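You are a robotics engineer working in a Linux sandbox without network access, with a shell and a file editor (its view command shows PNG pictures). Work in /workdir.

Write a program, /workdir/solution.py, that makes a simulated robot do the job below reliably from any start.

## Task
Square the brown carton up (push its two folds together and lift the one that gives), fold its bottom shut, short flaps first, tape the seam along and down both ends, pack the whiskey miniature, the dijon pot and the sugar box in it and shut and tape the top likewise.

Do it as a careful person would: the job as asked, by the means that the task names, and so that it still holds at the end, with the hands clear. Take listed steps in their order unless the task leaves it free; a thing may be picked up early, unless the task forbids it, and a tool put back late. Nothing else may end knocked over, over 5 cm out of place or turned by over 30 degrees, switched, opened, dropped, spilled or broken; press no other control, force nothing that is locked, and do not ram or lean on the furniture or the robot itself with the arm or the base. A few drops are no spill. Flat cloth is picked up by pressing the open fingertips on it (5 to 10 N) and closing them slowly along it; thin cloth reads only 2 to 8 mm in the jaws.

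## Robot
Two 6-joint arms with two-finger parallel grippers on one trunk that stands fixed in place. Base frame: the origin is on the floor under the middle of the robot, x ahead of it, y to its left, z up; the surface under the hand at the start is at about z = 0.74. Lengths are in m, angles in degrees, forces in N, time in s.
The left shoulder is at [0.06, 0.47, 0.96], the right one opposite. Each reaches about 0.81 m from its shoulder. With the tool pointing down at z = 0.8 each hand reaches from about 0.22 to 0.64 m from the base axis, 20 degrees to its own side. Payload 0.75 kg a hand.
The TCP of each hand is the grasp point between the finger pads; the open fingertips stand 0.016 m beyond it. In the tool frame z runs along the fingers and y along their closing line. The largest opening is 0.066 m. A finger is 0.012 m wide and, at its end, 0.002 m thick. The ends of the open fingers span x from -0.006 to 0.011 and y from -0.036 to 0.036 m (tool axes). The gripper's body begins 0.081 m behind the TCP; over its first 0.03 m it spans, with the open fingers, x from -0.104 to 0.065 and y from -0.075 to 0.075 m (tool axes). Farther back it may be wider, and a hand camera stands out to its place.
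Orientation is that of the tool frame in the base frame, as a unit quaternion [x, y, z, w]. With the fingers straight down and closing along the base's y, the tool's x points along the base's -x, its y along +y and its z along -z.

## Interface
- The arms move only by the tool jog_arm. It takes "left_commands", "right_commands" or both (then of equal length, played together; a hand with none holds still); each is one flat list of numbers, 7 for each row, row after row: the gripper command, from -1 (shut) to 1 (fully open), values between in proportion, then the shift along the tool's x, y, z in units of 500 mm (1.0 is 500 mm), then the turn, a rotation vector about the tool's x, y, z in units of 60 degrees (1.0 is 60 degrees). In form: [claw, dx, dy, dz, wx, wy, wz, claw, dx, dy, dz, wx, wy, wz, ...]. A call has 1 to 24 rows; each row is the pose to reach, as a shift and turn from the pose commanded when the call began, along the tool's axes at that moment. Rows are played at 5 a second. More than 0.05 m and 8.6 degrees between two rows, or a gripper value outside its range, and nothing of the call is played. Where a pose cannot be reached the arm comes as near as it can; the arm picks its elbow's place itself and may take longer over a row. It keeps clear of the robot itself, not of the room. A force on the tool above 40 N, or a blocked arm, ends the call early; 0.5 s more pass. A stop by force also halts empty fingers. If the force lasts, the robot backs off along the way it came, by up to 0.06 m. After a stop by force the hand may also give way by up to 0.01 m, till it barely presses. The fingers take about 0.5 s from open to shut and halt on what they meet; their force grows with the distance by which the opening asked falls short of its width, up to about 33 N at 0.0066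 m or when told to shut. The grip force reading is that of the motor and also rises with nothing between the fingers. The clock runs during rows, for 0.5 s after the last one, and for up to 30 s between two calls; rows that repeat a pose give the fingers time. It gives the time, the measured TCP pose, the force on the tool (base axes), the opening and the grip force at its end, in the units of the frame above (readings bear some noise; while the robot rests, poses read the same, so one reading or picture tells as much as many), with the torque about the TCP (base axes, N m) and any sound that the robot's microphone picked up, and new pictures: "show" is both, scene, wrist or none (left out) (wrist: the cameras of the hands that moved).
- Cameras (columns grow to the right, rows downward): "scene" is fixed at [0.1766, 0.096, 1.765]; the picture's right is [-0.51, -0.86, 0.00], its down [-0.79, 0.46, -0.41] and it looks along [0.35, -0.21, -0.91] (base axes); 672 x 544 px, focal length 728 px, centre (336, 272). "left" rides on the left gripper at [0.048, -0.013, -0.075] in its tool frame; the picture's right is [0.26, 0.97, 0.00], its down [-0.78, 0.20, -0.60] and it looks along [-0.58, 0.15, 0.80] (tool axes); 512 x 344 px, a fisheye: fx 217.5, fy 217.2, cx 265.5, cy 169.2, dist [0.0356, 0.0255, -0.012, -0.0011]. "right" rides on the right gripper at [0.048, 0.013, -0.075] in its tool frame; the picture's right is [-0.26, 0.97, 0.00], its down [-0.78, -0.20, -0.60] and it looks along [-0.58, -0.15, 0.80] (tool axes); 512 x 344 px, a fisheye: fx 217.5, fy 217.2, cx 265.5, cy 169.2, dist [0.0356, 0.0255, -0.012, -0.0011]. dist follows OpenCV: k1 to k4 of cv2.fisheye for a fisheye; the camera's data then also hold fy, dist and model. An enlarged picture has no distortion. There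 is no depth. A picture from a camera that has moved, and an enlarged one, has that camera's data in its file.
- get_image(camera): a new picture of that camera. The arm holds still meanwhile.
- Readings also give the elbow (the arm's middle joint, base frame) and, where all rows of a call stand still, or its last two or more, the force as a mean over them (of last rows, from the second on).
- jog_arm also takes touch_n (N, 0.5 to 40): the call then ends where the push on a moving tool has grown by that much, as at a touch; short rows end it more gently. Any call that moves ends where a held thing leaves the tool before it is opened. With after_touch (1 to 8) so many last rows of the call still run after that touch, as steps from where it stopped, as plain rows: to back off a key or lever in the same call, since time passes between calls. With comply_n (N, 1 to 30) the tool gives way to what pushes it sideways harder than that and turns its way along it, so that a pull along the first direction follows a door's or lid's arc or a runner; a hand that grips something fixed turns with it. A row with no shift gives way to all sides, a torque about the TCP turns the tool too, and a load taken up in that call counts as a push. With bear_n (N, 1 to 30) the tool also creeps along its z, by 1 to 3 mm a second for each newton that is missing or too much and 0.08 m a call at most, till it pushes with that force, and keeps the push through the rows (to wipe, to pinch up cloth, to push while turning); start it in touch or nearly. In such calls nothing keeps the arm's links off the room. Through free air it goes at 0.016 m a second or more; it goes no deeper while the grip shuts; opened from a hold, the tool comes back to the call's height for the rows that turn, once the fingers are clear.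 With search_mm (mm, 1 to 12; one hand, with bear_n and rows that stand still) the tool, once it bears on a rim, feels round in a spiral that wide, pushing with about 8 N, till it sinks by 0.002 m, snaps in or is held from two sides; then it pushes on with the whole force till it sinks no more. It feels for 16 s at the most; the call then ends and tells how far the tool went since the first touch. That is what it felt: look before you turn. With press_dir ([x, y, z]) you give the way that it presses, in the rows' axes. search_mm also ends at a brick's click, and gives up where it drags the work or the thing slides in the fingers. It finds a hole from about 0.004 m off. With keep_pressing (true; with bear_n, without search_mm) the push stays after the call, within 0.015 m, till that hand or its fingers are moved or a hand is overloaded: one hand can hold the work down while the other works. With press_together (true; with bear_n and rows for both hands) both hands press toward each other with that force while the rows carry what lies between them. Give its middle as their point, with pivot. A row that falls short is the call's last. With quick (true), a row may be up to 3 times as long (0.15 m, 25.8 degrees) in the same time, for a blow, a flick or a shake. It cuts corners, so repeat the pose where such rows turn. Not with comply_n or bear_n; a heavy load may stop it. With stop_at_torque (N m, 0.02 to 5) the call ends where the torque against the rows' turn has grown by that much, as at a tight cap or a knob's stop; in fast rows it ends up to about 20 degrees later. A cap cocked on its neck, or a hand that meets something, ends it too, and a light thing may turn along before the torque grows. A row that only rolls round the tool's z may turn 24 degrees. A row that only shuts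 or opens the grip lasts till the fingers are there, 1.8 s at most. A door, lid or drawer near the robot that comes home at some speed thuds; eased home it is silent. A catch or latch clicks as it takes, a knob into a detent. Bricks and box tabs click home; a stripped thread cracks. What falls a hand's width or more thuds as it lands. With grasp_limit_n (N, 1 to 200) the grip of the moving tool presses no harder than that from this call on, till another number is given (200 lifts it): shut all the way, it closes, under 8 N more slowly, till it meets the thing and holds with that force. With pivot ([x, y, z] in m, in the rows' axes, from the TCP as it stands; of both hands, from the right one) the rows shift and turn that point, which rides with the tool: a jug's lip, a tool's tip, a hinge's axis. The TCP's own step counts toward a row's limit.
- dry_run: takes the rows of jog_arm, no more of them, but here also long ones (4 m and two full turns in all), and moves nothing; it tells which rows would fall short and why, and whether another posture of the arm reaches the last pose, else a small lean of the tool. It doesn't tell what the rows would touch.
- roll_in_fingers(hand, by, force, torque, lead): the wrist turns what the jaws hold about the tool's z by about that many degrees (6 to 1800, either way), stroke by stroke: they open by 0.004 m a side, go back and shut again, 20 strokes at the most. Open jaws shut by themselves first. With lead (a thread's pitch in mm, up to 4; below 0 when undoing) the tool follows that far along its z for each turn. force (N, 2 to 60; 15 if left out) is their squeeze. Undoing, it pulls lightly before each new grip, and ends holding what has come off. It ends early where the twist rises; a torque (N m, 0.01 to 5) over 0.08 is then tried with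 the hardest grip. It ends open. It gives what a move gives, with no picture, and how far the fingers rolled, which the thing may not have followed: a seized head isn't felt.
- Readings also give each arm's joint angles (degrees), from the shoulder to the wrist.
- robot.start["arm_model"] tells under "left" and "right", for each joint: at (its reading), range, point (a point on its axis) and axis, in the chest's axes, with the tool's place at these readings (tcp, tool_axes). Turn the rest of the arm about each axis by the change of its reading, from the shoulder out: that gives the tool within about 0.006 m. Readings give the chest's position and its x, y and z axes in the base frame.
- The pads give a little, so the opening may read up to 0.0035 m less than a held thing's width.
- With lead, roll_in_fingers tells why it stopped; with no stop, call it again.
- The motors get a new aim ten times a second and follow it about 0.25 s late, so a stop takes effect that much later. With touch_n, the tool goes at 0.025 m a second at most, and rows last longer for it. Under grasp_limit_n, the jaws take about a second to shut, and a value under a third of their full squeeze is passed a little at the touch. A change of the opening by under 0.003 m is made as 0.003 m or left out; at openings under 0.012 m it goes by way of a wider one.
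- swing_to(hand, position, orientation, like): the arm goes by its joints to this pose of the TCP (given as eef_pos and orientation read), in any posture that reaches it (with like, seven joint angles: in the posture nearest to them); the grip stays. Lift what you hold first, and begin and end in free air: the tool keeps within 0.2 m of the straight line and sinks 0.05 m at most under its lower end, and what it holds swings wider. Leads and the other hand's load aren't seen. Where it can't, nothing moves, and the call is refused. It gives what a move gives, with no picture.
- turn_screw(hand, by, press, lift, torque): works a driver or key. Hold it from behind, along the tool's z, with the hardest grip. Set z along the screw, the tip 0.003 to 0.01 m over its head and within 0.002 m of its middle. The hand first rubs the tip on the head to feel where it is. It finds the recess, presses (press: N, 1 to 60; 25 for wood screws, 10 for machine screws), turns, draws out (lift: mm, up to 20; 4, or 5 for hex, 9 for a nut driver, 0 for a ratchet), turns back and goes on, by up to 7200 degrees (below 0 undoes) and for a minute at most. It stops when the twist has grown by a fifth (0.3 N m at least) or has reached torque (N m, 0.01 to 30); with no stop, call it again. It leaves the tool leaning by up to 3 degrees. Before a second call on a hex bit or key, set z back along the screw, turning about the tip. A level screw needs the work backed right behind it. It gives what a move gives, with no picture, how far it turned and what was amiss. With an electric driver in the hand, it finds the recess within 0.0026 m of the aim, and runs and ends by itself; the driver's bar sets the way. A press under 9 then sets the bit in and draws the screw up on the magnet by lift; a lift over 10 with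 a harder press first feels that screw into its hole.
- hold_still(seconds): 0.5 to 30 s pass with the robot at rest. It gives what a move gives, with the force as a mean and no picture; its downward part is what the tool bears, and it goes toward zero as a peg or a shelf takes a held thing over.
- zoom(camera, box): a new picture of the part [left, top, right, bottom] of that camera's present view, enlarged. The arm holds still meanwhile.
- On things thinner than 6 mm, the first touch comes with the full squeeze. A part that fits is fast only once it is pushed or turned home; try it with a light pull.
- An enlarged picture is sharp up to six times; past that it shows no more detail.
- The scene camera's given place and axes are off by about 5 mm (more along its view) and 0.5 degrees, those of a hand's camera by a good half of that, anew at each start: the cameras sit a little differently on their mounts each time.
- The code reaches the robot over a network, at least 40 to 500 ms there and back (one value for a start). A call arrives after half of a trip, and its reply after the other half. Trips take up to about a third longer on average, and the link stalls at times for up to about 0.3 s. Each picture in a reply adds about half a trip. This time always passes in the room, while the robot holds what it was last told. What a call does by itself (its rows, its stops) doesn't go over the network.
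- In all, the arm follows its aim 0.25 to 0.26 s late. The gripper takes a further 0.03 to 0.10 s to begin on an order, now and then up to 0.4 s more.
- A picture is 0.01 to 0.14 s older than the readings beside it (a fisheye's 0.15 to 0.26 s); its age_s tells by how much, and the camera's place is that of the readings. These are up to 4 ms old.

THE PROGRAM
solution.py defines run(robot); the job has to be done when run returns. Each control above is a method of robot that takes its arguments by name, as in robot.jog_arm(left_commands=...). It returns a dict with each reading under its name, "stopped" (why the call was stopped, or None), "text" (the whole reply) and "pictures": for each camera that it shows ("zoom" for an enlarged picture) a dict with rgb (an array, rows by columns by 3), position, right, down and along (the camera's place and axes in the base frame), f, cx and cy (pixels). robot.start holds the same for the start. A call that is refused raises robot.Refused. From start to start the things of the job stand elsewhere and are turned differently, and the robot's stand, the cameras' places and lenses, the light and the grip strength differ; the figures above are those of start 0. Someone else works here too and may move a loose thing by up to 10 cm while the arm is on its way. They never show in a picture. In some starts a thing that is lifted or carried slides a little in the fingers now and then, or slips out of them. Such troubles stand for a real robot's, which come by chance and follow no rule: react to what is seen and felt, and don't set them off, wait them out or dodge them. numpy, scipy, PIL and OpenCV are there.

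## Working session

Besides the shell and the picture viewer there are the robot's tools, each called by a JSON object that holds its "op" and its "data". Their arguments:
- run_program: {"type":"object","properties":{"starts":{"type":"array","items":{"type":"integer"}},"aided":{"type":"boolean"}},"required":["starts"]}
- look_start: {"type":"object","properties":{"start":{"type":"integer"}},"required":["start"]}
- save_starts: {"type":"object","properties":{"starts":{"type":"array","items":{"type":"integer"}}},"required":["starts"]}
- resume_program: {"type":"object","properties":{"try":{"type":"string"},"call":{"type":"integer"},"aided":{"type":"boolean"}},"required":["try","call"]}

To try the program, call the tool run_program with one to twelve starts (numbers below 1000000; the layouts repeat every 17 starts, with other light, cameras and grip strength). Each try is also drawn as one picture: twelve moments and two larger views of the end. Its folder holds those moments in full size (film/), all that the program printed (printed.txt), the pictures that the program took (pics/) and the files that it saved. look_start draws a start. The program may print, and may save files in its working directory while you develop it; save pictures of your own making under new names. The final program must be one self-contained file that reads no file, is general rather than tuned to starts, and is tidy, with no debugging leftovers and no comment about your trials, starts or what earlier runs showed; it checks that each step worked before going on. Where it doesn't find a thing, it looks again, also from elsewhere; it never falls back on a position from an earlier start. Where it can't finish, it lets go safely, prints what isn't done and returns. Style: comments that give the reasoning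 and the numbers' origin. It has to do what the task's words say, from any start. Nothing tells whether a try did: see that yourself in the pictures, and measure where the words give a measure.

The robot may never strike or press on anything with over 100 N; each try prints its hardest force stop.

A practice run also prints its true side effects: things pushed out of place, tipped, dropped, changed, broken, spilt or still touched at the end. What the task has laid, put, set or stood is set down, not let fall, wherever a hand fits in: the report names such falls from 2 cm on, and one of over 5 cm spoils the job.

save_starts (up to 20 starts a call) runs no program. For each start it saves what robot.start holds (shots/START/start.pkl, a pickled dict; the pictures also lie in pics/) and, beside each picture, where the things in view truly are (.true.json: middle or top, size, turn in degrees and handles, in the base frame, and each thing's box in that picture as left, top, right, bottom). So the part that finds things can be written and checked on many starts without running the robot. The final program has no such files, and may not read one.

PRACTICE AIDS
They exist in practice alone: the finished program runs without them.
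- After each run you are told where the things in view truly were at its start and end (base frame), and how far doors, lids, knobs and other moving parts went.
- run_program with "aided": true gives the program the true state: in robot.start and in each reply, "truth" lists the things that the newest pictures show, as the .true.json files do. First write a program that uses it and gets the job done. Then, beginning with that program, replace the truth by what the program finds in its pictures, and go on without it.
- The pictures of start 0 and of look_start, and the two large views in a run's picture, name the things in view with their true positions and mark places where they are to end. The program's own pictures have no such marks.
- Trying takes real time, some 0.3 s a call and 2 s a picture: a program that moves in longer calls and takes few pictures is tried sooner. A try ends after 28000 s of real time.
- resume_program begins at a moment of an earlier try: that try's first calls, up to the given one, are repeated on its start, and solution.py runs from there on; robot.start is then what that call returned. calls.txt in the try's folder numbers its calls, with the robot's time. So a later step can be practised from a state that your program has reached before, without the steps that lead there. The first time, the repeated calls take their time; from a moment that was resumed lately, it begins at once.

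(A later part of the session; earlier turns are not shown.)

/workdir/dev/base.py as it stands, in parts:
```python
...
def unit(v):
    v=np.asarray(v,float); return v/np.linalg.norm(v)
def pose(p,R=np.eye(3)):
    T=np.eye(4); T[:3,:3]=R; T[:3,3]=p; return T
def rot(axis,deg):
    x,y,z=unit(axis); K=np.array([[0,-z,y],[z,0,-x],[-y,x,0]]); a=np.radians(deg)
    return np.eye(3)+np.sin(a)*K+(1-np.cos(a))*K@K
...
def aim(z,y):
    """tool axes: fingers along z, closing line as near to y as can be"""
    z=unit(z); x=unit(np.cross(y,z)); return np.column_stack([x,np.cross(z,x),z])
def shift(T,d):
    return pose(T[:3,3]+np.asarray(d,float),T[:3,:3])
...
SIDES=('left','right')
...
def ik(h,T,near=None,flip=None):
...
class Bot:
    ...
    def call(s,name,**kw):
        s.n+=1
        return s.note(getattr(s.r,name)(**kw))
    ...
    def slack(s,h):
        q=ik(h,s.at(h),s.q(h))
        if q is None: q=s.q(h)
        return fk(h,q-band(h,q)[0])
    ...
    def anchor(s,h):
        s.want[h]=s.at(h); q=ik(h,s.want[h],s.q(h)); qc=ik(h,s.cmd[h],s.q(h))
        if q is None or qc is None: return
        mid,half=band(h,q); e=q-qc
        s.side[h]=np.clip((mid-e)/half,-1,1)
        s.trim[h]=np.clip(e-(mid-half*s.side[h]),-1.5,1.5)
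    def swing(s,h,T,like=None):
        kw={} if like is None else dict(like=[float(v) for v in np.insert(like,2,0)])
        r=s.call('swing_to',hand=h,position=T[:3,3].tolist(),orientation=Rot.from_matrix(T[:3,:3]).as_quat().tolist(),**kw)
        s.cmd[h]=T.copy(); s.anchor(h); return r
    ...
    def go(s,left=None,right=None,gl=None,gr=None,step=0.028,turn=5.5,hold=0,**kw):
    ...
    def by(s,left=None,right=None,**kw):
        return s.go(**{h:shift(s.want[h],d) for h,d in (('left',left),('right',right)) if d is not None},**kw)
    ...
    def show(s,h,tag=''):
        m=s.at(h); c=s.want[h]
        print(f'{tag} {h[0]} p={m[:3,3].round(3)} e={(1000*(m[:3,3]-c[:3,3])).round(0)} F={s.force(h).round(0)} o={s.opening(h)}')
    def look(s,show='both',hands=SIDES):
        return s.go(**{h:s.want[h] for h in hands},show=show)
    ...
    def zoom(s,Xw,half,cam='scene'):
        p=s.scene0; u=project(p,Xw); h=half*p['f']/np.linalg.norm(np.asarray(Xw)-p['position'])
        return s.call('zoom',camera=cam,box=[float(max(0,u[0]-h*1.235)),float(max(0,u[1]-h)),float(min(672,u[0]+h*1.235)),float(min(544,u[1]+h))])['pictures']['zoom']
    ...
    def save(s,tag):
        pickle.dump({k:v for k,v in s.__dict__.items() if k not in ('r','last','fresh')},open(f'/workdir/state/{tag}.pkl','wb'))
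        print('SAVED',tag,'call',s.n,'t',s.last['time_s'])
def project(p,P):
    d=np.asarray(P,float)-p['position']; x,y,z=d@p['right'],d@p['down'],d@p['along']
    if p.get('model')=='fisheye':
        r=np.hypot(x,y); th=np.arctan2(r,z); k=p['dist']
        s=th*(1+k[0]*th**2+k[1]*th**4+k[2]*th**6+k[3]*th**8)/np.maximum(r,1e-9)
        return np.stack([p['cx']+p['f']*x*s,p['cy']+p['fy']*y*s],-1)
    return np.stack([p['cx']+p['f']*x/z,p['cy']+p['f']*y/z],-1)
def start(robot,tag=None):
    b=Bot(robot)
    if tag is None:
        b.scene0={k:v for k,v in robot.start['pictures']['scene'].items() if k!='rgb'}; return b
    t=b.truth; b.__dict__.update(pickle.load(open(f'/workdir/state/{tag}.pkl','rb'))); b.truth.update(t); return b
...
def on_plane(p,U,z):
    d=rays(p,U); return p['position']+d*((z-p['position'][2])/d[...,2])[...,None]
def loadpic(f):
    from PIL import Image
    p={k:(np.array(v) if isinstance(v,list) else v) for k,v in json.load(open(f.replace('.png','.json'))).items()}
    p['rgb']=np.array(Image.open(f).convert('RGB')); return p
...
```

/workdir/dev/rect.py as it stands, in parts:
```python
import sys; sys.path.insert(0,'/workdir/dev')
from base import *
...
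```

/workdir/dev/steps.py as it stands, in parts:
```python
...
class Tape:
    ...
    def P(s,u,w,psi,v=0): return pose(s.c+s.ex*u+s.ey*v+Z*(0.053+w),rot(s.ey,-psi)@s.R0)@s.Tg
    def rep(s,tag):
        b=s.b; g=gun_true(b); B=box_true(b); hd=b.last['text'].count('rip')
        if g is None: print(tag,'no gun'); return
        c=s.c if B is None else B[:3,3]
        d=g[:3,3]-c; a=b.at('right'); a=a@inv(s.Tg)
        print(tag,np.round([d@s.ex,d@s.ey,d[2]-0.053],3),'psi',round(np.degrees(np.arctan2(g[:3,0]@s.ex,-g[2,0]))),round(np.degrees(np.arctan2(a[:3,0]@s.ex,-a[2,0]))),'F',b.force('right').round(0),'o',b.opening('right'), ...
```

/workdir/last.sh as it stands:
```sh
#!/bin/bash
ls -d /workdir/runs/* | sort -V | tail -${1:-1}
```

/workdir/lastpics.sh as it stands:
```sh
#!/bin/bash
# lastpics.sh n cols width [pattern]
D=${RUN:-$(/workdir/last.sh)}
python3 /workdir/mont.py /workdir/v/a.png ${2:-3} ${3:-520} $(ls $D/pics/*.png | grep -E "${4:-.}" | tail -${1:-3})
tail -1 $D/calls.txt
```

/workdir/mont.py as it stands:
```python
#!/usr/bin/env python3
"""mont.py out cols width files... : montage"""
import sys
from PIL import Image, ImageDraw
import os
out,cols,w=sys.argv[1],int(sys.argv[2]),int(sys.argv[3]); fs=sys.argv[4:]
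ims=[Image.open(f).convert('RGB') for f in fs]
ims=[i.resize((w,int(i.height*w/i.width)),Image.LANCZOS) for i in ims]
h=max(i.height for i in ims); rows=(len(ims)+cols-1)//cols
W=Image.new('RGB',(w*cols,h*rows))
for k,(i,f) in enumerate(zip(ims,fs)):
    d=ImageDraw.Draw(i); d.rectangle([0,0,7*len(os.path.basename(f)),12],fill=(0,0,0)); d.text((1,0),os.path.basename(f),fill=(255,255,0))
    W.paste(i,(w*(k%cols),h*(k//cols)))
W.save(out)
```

View /workdir/v/a.png

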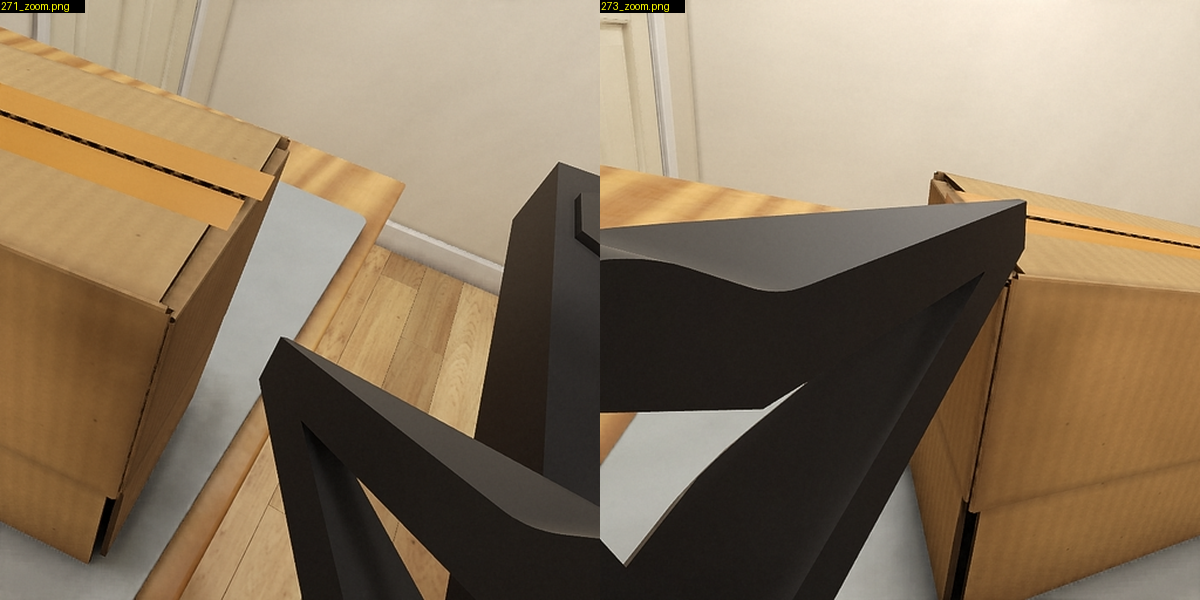

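```bash
cd /workdir
cat >> dev/steps.py <<'E'
def view(b,h,eye,c,half=100):
    eye=np.asarray(eye,float); z=unit(c-eye); R=aim(z,np.cross(Z,z))
    if R[2,0]<0: R=R@rot(Z,180)
    R=R@rot(Y,50); T=pose(eye-R@[0.048,0,-0.075],R)
    b.go(**{h:T},show='wrist'); p=b.last['pictures'][h]; u=project(p,c)
    b.call('zoom',camera=h,box=[float(v) for v in (max(0,u[0]-half),max(0,u[1]-half*.7),min(512,u[0]+half),min(344,u[1]+half*.7))])
E
cat > solution.py <<'E'
import sys; sys.path.insert(0,'/workdir/dev')
from steps import *
def run(robot):
    b=start(robot,'end')
    b.by(left=[0,0,-0.008],step=0.004,show='wrist'); b.show('left'); t=Tape(b); P=t.P; e=0.1035; c,ex,ey=t.c,t.ex,t.ey
    for u,w,psi in ((-0.105,0.015,40),(-0.108,0.02,50),(-0.112,0.015,58),(-0.112,0.005,58),(-0.105,-0.005,58),(-0.098,-0.012,58),(-0.098,-0.03,58)):
        b.go(right=P(u,w,psi),step=0.004,show='wrist'); t.rep((u,w))
    b.look('both'); b.save('down')
    for u,w,psi in ((-0.115,-0.03,58),(-0.135,-0.03,58),(-0.155,-0.03,58),(-0.175,-0.03,50),(-0.195,-0.03,40),(-0.21,-0.03,30)):
        b.go(right=P(u,w,psi),step=0.006,show='wrist'); t.rep((u,w))
    b.go(right=P(-0.18,0.05,20,-0.2))
    b.by(left=[0,0.04,0.06],gl=1)
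    b.zoom(c+[-0.09,0,0.03],0.07)
    view(b,'left',[0.21,0.05,1.03],c+[-0.1,0,0.03],60)
E
```

```text
(no output)
```

{"op": "resume_program", "data": {"try": "038_start5", "call": 196, "aided": true}}

```text
start 5: the program ran to its end; ended at 415 s after 20 calls; force stops 0; side effects: parcel gun is still touched; picture: runs/041_start5/film.png
truly, at the start (base frame, m): brown carton middle [0.472, -0.029, 0.754], turned -90.0 degrees; whiskey miniature middle [0.428, 0.197, 0.792], turned 85.0 degrees; brown carton inside top [0.428, -0.029, 0.825], turned -90.0 degrees; dijon pot middle [0.527, 0.25, 0.785], turned -83.0 degrees; sugar box middle [0.621, 0.118, 0.791], turned 100.0 degrees; brown carton back bottom flap middle [0.385, -0.169, 0.763], turned to 0.0 degrees (shut 90.0, open 0.0); brown carton front bottom flap middle [0.386, -0.029, 0.754], turned to 0.0 degrees (shut 90.0, open 0.0); brown carton left bottom flap middle [0.39, 0.001, 0.76], turned to 0.0 degrees (shut 90.0, open 0.0); brown carton back wall middle [0.472, -0.169, 0.763], turned to 178.0 degrees (shut 90.0, open 0.0); brown carton left wall middle [0.472, 0.001, 0.76], turned to 2.0 degrees (shut 90.0, open 0.0); grey packing board middle [0.497, -0.1, 0.746], turned -90.0 degrees; brown carton back top flap middle [0.558, -0.17, 0.763], turned to 0.0 degrees (shut 90.0, open 0.0); brown carton left top flap middle [0.555, 0.0, 0.76], turned to 0.0 degrees (shut 90.0, open 0.0); brown carton front top flap middle [0.559, -0.03, 0.754], turned to 0.0 degrees (shut 90.0, open 0.0)
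truly, at the end (base frame, m): brown carton middle [0.401, -0.134, 0.873], turned 1.0 degrees; brown carton inside top [0.4, -0.063, 0.918], turned 1.0 degrees; sugar box middle [0.412, 0.48, 0.779], turned 133.0 degrees; red tape gun middle [0.225, -0.259, 1.11], turned 0.0 degrees; brown carton left bottom flap middle [0.336, -0.065, 0.92], turned to 90.0 degrees (shut 90.0, open 0.0); brown carton back bottom flap middle [0.405, -0.026, 0.924], turned to 90.3 degrees (shut 90.0, open 0.0); brown carton left wall middle [0.301, -0.065, 0.873], turned to 87.5 degrees (shut 90.0, open 0.0); brown carton front bottom flap middle [0.4, -0.099, 0.925], turned to 88.6 degrees (shut 90.0, open 0.0); brown carton back wall middle [0.404, 0.009, 0.873], turned to 92.5 degrees (shut 90.0, open 0.0); brown carton right bottom flap middle [0.469, -0.06, 0.92], turned to 90.0 degrees (shut 90.0, open 0.0); brown carton left top flap middle [0.301, -0.065, 0.791], turned to 0.0 degrees (shut 90.0, open 0.0); brown carton back top flap middle [0.404, 0.009, 0.787], turned to -0.0 degrees (shut 90.0, open 0.0); brown carton right wall middle [0.504, -0.06, 0.873], turned to 87.5 degrees (shut 90.0, open 0.0); grey packing board middle [0.497, -0.1, 0.746], turned -90.0 degrees
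truly, parts that move: brown carton back bottom flap turns from 90 (shut) to 0 (open) degrees: 0 at the start, 0 to 90.3 on the way, 90.3 at the end; brown carton front bottom flap turns from 90 (shut) to 0 (open) degrees: 0 at the start, 0 to 88.6 on the way, 88.6 at the end; brown carton left bottom flap turns from 90 (shut) to 0 (open) degrees: 0 at the start, 0 to 90 on the way, 90 at the end; brown carton back wall turns from 90 (shut) to 0 (open) degrees: 178 at the start, 92.5 to 178 on the way, 92.5 at the end; brown carton left wall turns from 90 (shut) to 0 (open) degrees: 2 at the start, 2 to 87.5 on the way, 87.5 at the end; brown carton back top flap turns from 90 (shut) to 0 (open) degrees: 0 at the start, 0 to 0 on the way, -0 at the end; brown carton left top flap turns from 90 (shut) to 0 (open) degrees: 0 at the start, 0 to 0 on the way, 0 at the end; brown carton front top flap turns from 90 (shut) to 0 (open) degrees: 0 at the start, 0 to 0 on the way, 0 at the end
 l p=[ 0.436 -0.     0.943] e=[ 4. -5. 27.] F=[ 3. -3. 12.] o=0.0
(-0.105, 0.015) [-0.083  0.002  0.012] psi 45 39 F [ 6.  7. -3.] o 0.0226 box [0. 0. 0.]
(-0.108, 0.02) [-0.091 -0.001  0.013] psi 52 49 F [ 7.  8. -3.] o 0.022 box [0. 0. 0.]
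  >> ['heard: rip']
(-0.112, 0.015) [-0.095  0.001  0.011] psi 60 58 F [1. 2. 6.] o 0.0218 box [ 0. -1.  0.]
(-0.112, 0.005) [-0.094  0.003  0.011] psi 62 60 F [0. 1. 8.] o 0.0218 box [ 0. -1.  0.]
  >> ['heard: rip']
(-0.105, -0.005) [-0.081 -0.     0.011] psi 65 60 F [-3.  3.  8.] o 0.0224 box [ 0. -1.  0.]
(-0.098, -0.012) [-0.069  0.001  0.011] psi 68 61 F [-3. -0.  7.] o 0.023 box [ 0. -1.  0.]
  >> ['heard: rip']
(-0.098, -0.03) [-0.057  0.003  0.014] psi 74 61 F [ 0.  2. 10.] o 0.0244 box [ 0. -1.  0.]
SAVED down call 205 t 398.9
  >> ['heard: rip']
(-0.115, -0.03) [-0.074  0.001  0.012] psi 73 60 F [ 6.  8. -2.] o 0.0246 box [ 0. -1.  0.]
  >> ['heard: rip']
(-0.135, -0.03) [-0.093 -0.001  0.012] psi 73 60 F [ 4.  8. -3.] o 0.0246 box [ 0. -1.  0.]
(-0.155, -0.03) [-0.161 -0.002 -0.061] psi 50 56 F [ 3.  6. -8.] o 0.0228 box [ 0. -1.  0.]
  >> ['heard: snap']
(-0.175, -0.03) [-0.183 -0.004 -0.062] psi 43 48 F [  1.   0. -14.] o 0.0228 box [ 0. -1.  0.]
(-0.195, -0.03) [-0.207 -0.002 -0.059] psi 33 38 F [ -1.   0. -13.] o 0.0228 box [ 0. -1.  0.]
(-0.21, -0.03) [-0.228  0.001 -0.056] psi 22 28 F [  0.   2. -13.] o 0.0228 box [ 0. -1.  0.]
  >> ['left hand out of reach, approached as far as the arm can: row 8 (row 8: joint 4 at its end (1 is at the shoulder); short by 0.009 m and 3.0 degrees)']
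```

```bash
cd /workdir; ./lastpics.sh 2 2 600 zoom
```

```text
216 414.5 s zoom
```

View /workdir/v/a.png

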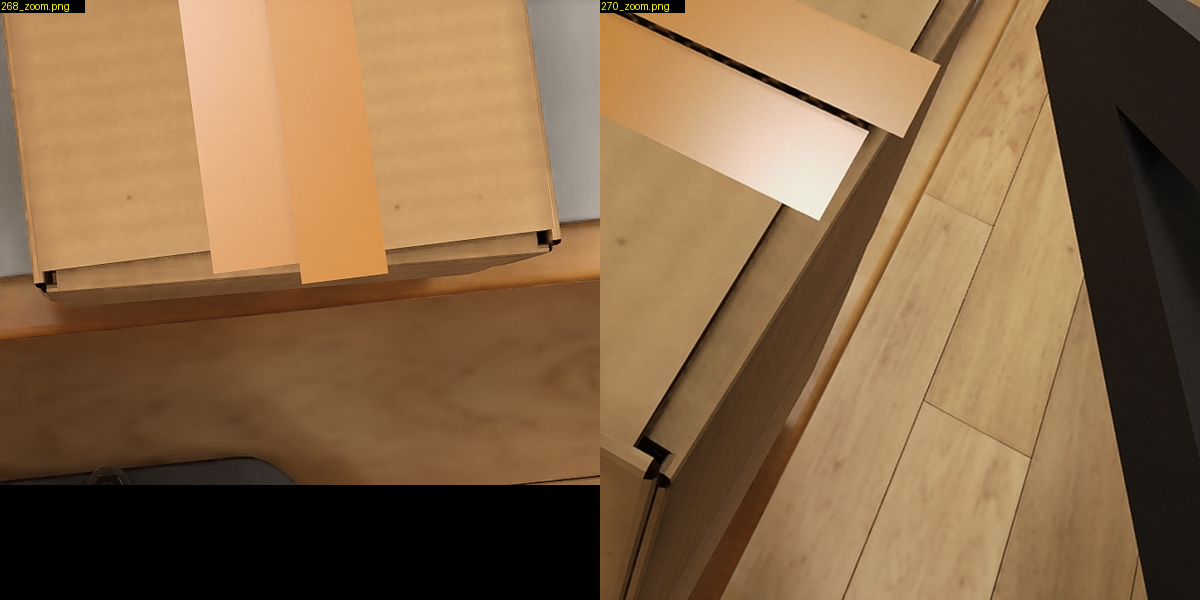

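```bash
cd /workdir; cat > solution.py <<'E'
import sys; sys.path.insert(0,'/workdir/dev')
from steps import *
def run(robot):
    b=start(robot,'end')
    b.by(left=[0,0,-0.008],step=0.004,show='wrist'); t=Tape(b); P=t.P; e=0.1035; c,ex,ey=t.c,t.ex,t.ey
    for u,w,psi in ((-0.115,0.02,50),(-0.135,0.015,60),(-0.135,0.0,60),(-0.12,0,60),(-0.105,0,60),(-0.098,0,60),(-0.098,-0.02,60)):
        b.go(right=P(u,w,psi),step=0.004,show='wrist'); t.rep((u,w))
    b.look('both'); b.save('down')
    for u,w,psi in ((-0.115,-0.02,60),(-0.135,-0.02,60),(-0.155,-0.02,60),(-0.175,-0.02,50),(-0.195,-0.02,40),(-0.21,-0.02,30)):
        b.go(right=P(u,w,psi),step=0.006,show='wrist'); t.rep((u,w))
    b.go(right=P(-0.18,0.05,20,-0.2))
    b.by(left=[0,0.04,0.06],gl=1)
    b.zoom(c+[-0.09,0,0.03],0.07)
    view(b,'left',[0.20,0.0,0.99],c+[-0.1,0,0.03],90)
E
```

```text
(no output)
```

{"op": "resume_program", "data": {"try": "038_start5", "call": 196, "aided": true}}

```text
start 5: the program ran to its end; ended at 417 s after 20 calls; force stops 0; side effects: parcel gun is still touched; picture: runs/042_start5/film.png
truly, at the start (base frame, m): brown carton middle [0.472, -0.029, 0.754], turned -90.0 degrees; whiskey miniature middle [0.428, 0.197, 0.792], turned 85.0 degrees; brown carton inside top [0.428, -0.029, 0.825], turned -90.0 degrees; dijon pot middle [0.527, 0.25, 0.785], turned -83.0 degrees; sugar box middle [0.621, 0.118, 0.791], turned 100.0 degrees; brown carton back bottom flap middle [0.385, -0.169, 0.763], turned to 0.0 degrees (shut 90.0, open 0.0); brown carton front bottom flap middle [0.386, -0.029, 0.754], turned to 0.0 degrees (shut 90.0, open 0.0); brown carton left bottom flap middle [0.39, 0.001, 0.76], turned to 0.0 degrees (shut 90.0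, open 0.0); brown carton back wall middle [0.472, -0.169, 0.763], turned to 178.0 degrees (shut 90.0, open 0.0); brown carton left wall middle [0.472, 0.001, 0.76], turned to 2.0 degrees (shut 90.0, open 0.0); grey packing board middle [0.497, -0.1, 0.746], turned -90.0 degrees; brown carton back top flap middle [0.558, -0.17, 0.763], turned to 0.0 degrees (shut 90.0, open 0.0); brown carton left top flap middle [0.555, 0.0, 0.76], turned to 0.0 degrees (shut 90.0, open 0.0); brown carton front top flap middle [0.559, -0.03, 0.754], turned to 0.0 degrees (shut 90.0, open 0.0)
truly, at the end (base frame, m): brown carton middle [0.403, -0.134, 0.873], turned 1.0 degrees; brown carton inside top [0.401, -0.063, 0.918], turned 1.0 degrees; sugar box middle [0.412, 0.48, 0.779], turned 133.0 degrees; brown carton left bottom flap middle [0.337, -0.066, 0.92], turned to 90.0 degrees (shut 90.0, open 0.0); brown carton back bottom flap middle [0.406, -0.026, 0.924], turned to 90.3 degrees (shut 90.0, open 0.0); red tape gun middle [0.225, -0.259, 1.108], turned -3.0 degrees; brown carton back wall middle [0.405, 0.009, 0.873], turned to 92.5 degrees (shut 90.0, open 0.0); brown carton front bottom flap middle [0.402, -0.099, 0.925], turned to 88.5 degrees (shut 90.0, open 0.0); brown carton left wall middle [0.302, -0.065, 0.873], turned to 87.5 degrees (shut 90.0, open 0.0); brown carton right bottom flap middle [0.47, -0.06, 0.92], turned to 90.0 degrees (shut 90.0, open 0.0); brown carton back top flap middle [0.405, 0.009, 0.787], turned to -0.0 degrees (shut 90.0, open 0.0); brown carton left top flap middle [0.302, -0.065, 0.791], turned to 0.0 degrees (shut 90.0, open 0.0); brown carton right wall middle [0.505, -0.06, 0.873], turned to 87.5 degrees (shut 90.0, open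 0.0); grey packing board middle [0.497, -0.1, 0.746], turned -90.0 degrees
truly, parts that move: brown carton back bottom flap turns from 90 (shut) to 0 (open) degrees: 0 at the start, 0 to 90.3 on the way, 90.3 at the end; brown carton front bottom flap turns from 90 (shut) to 0 (open) degrees: 0 at the start, 0 to 88.6 on the way, 88.5 at the end; brown carton left bottom flap turns from 90 (shut) to 0 (open) degrees: 0 at the start, 0 to 90 on the way, 90 at the end; brown carton back wall turns from 90 (shut) to 0 (open) degrees: 178 at the start, 92.5 to 178 on the way, 92.5 at the end; brown carton left wall turns from 90 (shut) to 0 (open) degrees: 2 at the start, 2 to 87.5 on the way, 87.5 at the end; brown carton back top flap turns from 90 (shut) to 0 (open) degrees: 0 at the start, 0 to 0 on the way, -0 at the end; brown carton left top flap turns from 90 (shut) to 0 (open) degrees: 0 at the start, 0 to 0 on the way, 0 at the end; brown carton front top flap turns from 90 (shut) to 0 (open) degrees: 0 at the start, 0 to 0 on the way, 0 at the end
(-0.115, 0.02) [-0.099  0.001  0.011] psi 52 49 F [ 5.  7. -5.] o 0.022 box [0. 0. 0.]
  >> ['heard: rip']
(-0.135, 0.015) [-0.128 -0.003 -0.008] psi 57 57 F [1. 1. 3.] o 0.0216 box [0. 0. 0.]
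(-0.135, 0.0) [-0.128 -0.002 -0.021] psi 57 57 F [2. 2. 3.] o 0.0216 box [0. 0. 0.]
(-0.12, 0) [-0.114 -0.003 -0.024] psi 57 57 F [-6. -9. -1.] o 0.0216 box [0. 0. 0.]
(-0.105, 0) [-0.116 -0.002 -0.035] psi 53 56 F [-10.  -8.  -2.] o 0.0224 box [ 1. -1.  0.]
  >> ['heard: rip']
(-0.098, 0) [-0.116  0.    -0.043] psi 50 56 F [-10.  -8.  -2.] o 0.0226 box [ 1. -1.  0.]
(-0.098, -0.02) [-0.116 -0.001 -0.064] psi 49 55 F [-3.  1.  3.] o 0.0228 box [ 1. -1.  0.]
SAVED down call 205 t 401.1
(-0.115, -0.02) [-0.121 -0.006 -0.057] psi 52 57 F [  5.   9. -10.] o 0.0228 box [ 1. -1.  0.]
(-0.135, -0.02) [-0.141 -0.007 -0.057] psi 52 57 F [  4.   9. -11.] o 0.0228 box [ 1. -1.  0.]
(-0.155, -0.02) [-0.161 -0.008 -0.057] psi 52 58 F [  3.   9. -11.] o 0.0228 box [ 1. -1.  0.]
(-0.175, -0.02) [-0.185 -0.005 -0.054] psi 42 48 F [ -0.   1. -14.] o 0.0228 box [ 1. -1.  0.]
  >> ['heard: snap']
(-0.195, -0.02) [-0.21  -0.004 -0.052] psi 32 38 F [ -1.   1. -13.] o 0.0228 box [ 1. -1.  0.]
(-0.21, -0.02) [-0.229 -0.001 -0.047] psi 22 28 F [  0.   2. -13.] o 0.0228 box [ 1. -1.  0.]
  >> ['left hand out of reach, approached as far as the arm can: row 8 (row 8: joint 4 at its end (1 is at the shoulder); short by 0.014 m and 6.0 degrees)']
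```

```bash
cd /workdir; ./lastpics.sh 2 2 500 zoom
```

```text
216 417.1 s zoom
```

View /workdir/v/a.png

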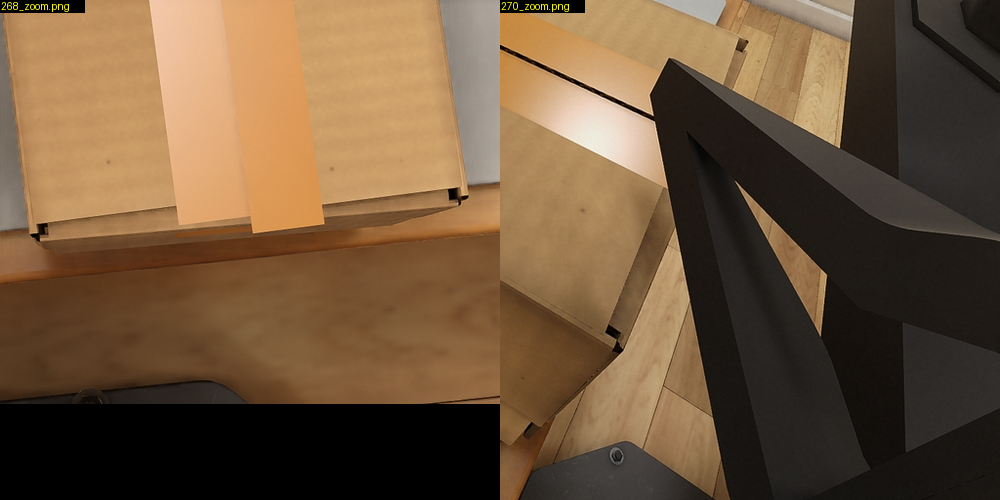

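```bash
cd /workdir; cat >> dev/steps.py <<'E'
def view(b,h,eye,c,half=70,via=None):
    eye=np.asarray(eye,float); z=unit(c-eye); R0=aim(z,np.cross(Z,z))
    if R0[2,0]<0: R0=R0@rot(Z,180)
    R=R0@rot(Y,15); T=pose(eye-R@[0.048,0,-0.075],R)
    q=ik(h,T,flip=0)
    if via is not None: b.go(**{h:pose(via,b.want[h][:3,:3])})
    b.swing(h,shift(T,[0,0,0.05]),like=q); b.go(**{h:T},show='wrist'); p=b.last['pictures'][h]; u=project(p,c)
    b.call('zoom',camera=h,box=[float(v) for v in (max(0,u[0]-half),max(0,u[1]-half*.7),min(512,u[0]+half),min(344,u[1]+half*.7))])
def inspect(b,c,ex):
    ey=np.cross(Z,ex)
    b.by(left=[0,0.06,0.08],gl=1)
    view(b,'left',c-ex*0.21+ey*0.12+Z*0.09,c-ex*0.1+Z*0.03,55)
    b.by(left=[0,0.08,0.12])
    view(b,'left',c+ex*0.17+ey*0.17+Z*0.07,c+ex*0.1+Z*0.03,45)
E
cat > solution.py <<'E'
import sys; sys.path.insert(0,'/workdir/dev')
from steps import *
def run(robot):
    b=start(robot,'down')
    b.cmd={h:b.slack(h) for h in SIDES}; [b.anchor(h) for h in SIDES]
    inspect(b,np.array([0.403,-0.063,0.873]),X)
E
tail -6 runs/042_start5/calls.txt
```

```text
211 410.4 s jog_arm
212 413.0 s jog_arm
213 414.3 s jog_arm
214 414.5 s zoom
215 416.9 s jog_arm
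216 417.1 s zoom
```

{"op": "resume_program", "data": {"try": "042_start5", "call": 212, "aided": true}}

```text
start 5: the program crashed; ended at 422 s after 6 calls; force stops 0; side effects: parcel gun is still touched; picture: runs/043_start5/film.png
truly, at the start (base frame, m): brown carton middle [0.472, -0.029, 0.754], turned -90.0 degrees; whiskey miniature middle [0.428, 0.197, 0.792], turned 85.0 degrees; brown carton inside top [0.428, -0.029, 0.825], turned -90.0 degrees; dijon pot middle [0.527, 0.25, 0.785], turned -83.0 degrees; sugar box middle [0.621, 0.118, 0.791], turned 100.0 degrees; brown carton back bottom flap middle [0.385, -0.169, 0.763], turned to 0.0 degrees (shut 90.0, open 0.0); brown carton front bottom flap middle [0.386, -0.029, 0.754], turned to 0.0 degrees (shut 90.0, open 0.0); brown carton left bottom flap middle [0.39, 0.001, 0.76], turned to 0.0 degrees (shut 90.0, open 0.0); brown carton back wall middle [0.472, -0.169, 0.763], turned to 178.0 degrees (shut 90.0, open 0.0); brown carton left wall middle [0.472, 0.001, 0.76], turned to 2.0 degrees (shut 90.0, open 0.0); grey packing board middle [0.497, -0.1, 0.746], turned -90.0 degrees; brown carton back top flap middle [0.558, -0.17, 0.763], turned to 0.0 degrees (shut 90.0, open 0.0); brown carton left top flap middle [0.555, 0.0, 0.76], turned to 0.0 degrees (shut 90.0, open 0.0); brown carton front top flap middle [0.559, -0.03, 0.754], turned to 0.0 degrees (shut 90.0, open 0.0)
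truly, at the end (base frame, m): brown carton middle [0.403, -0.134, 0.873], turned 1.0 degrees; brown carton inside top [0.401, -0.063, 0.918], turned 1.0 degrees; sugar box middle [0.412, 0.48, 0.779], turned 133.0 degrees; red tape gun middle [0.226, -0.259, 1.108], turned -2.0 degrees; brown carton left bottom flap middle [0.337, -0.066, 0.92], turned to 90.0 degrees (shut 90.0, open 0.0); brown carton left wall middle [0.302, -0.065, 0.873], turned to 87.5 degrees (shut 90.0, open 0.0); brown carton back bottom flap middle [0.406, -0.026, 0.924], turned to 90.3 degrees (shut 90.0, open 0.0); brown carton back wall middle [0.405, 0.009, 0.873], turned to 92.5 degrees (shut 90.0, open 0.0); brown carton front bottom flap middle [0.402, -0.099, 0.925], turned to 88.5 degrees (shut 90.0, open 0.0); brown carton right bottom flap middle [0.47, -0.06, 0.92], turned to 90.0 degrees (shut 90.0, open 0.0); brown carton left top flap middle [0.302, -0.065, 0.791], turned to 0.0 degrees (shut 90.0, open 0.0); brown carton back top flap middle [0.405, 0.009, 0.787], turned to 0.0 degrees (shut 90.0, open 0.0); brown carton right wall middle [0.505, -0.06, 0.873], turned to 87.5 degrees (shut 90.0, open 0.0); grey packing board middle [0.497, -0.1, 0.746], turned -90.0 degrees
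truly, parts that move: brown carton back bottom flap turns from 90 (shut) to 0 (open) degrees: 0 at the start, 0 to 90.3 on the way, 90.3 at the end; brown carton front bottom flap turns from 90 (shut) to 0 (open) degrees: 0 at the start, 0 to 88.6 on the way, 88.5 at the end; brown carton left bottom flap turns from 90 (shut) to 0 (open) degrees: 0 at the start, 0 to 90 on the way, 90 at the end; brown carton back wall turns from 90 (shut) to 0 (open) degrees: 178 at the start, 92.5 to 178 on the way, 92.5 at the end; brown carton left wall turns from 90 (shut) to 0 (open) degrees: 2 at the start, 2 to 87.5 on the way, 87.5 at the end; brown carton back top flap turns from 90 (shut) to 0 (open) degrees: 0 at the start, 0 to 0 on the way, 0 at the end; brown carton left top flap turns from 90 (shut) to 0 (open) degrees: 0 at the start, 0 to 0 on the way, 0 at the end; brown carton front top flap turns from 90 (shut) to 0 (open) degrees: 0 at the start, 0 to 0 on the way, 0 at the end
  >> ["left hand out of reach, approached as far as the arm can: row 1 (row 1: the arm would meet the robot's body; short by 0.006 m and 0.0 degrees)"]
Traceback (most recent call last):
  File "solution.py", line 6, in run
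    inspect(b,np.array([0.403,-0.063,0.873]),X)
    ~~~~~~~^^^^^^^^^^^^^^^^^^^^^^^^^^^^^^^^^^^^
  File "/workdir/dev/steps.py", line 175, in inspect
    view(b,'left',c+ex*0.17+ey*0.17+Z*0.07,c+ex*0.1+Z*0.03,45)
    ~~~~^^^^^^^^^^^^^^^^^^^^^^^^^^^^^^^^^^^^^^^^^^^^^^^^^^^^^^
  File "/workdir/dev/steps.py", line 168, in view
    b.swing(h,shift(T,[0,0,0.05]),like=q); b.go(**{h:T},show='wrist'); p=b.last['pictures'][h]; u=project(p,c)
    ~~~~~~~^^^^^^^^^^^^^^^^^^^^^^^^^^^^^^
  File "/workdir/dev/base.py", line 102, in swing
    r=s.call('swing_to',hand=h,position=T[:3,3].tolist(),orientation=Rot.from_matrix(T[:3,:3]).as_quat().tolist(),**kw)
  File "/workdir/dev/base.py", line 80, in call
    return s.note(getattr(s.r,name)(**kw))
                  ~~~~~~~~~~~~~~~~~^^^^^^
Refused: it found no way there; nothing moved
```

```bash
cd /workdir; ./lastpics.sh 2 2 500 zoom
```

```text
217 422.3 s jog_arm
```

View /workdir/v/a.png

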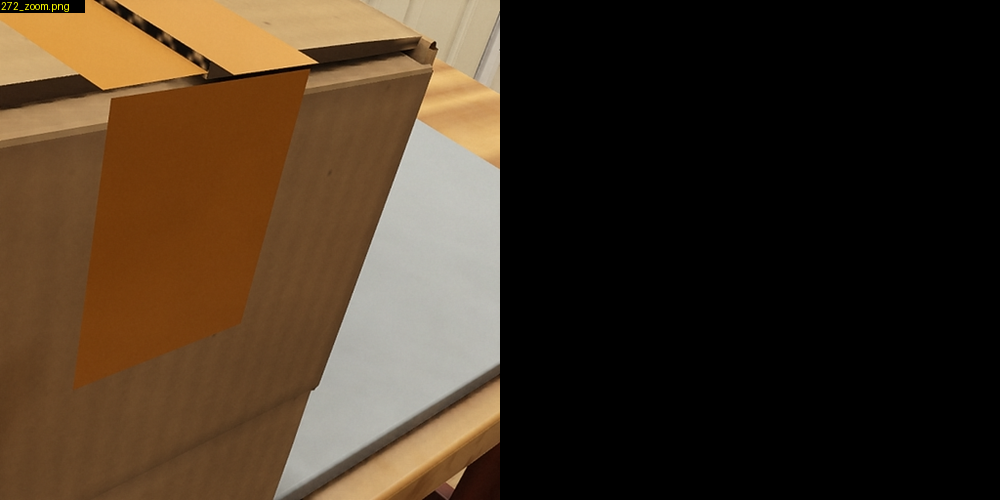

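```bash
cd /workdir
python3 mont.py v/a.png 4 390 $(for i in 1 3 6 8 9 11 14 16; do echo shots/$i/pics/000_scene.png; done); python3 - <<'E'
import sys; sys.path.insert(0,'/workdir/dev')
from base import *
p=loadpic('/workdir/runs/038_start5/pics/246_right.png'); print(on_plane(p,np.array([[12,205.]]),0.833))
p=loadpic('/workdir/runs/036_start5/pics/220_right.png'); print(on_plane(p,np.array([[111,177.]]),0.833))
E
```

```text
[[-0.2291  0.0139  0.833 ]]
[[-0.2283  0.0163  0.833 ]]
```

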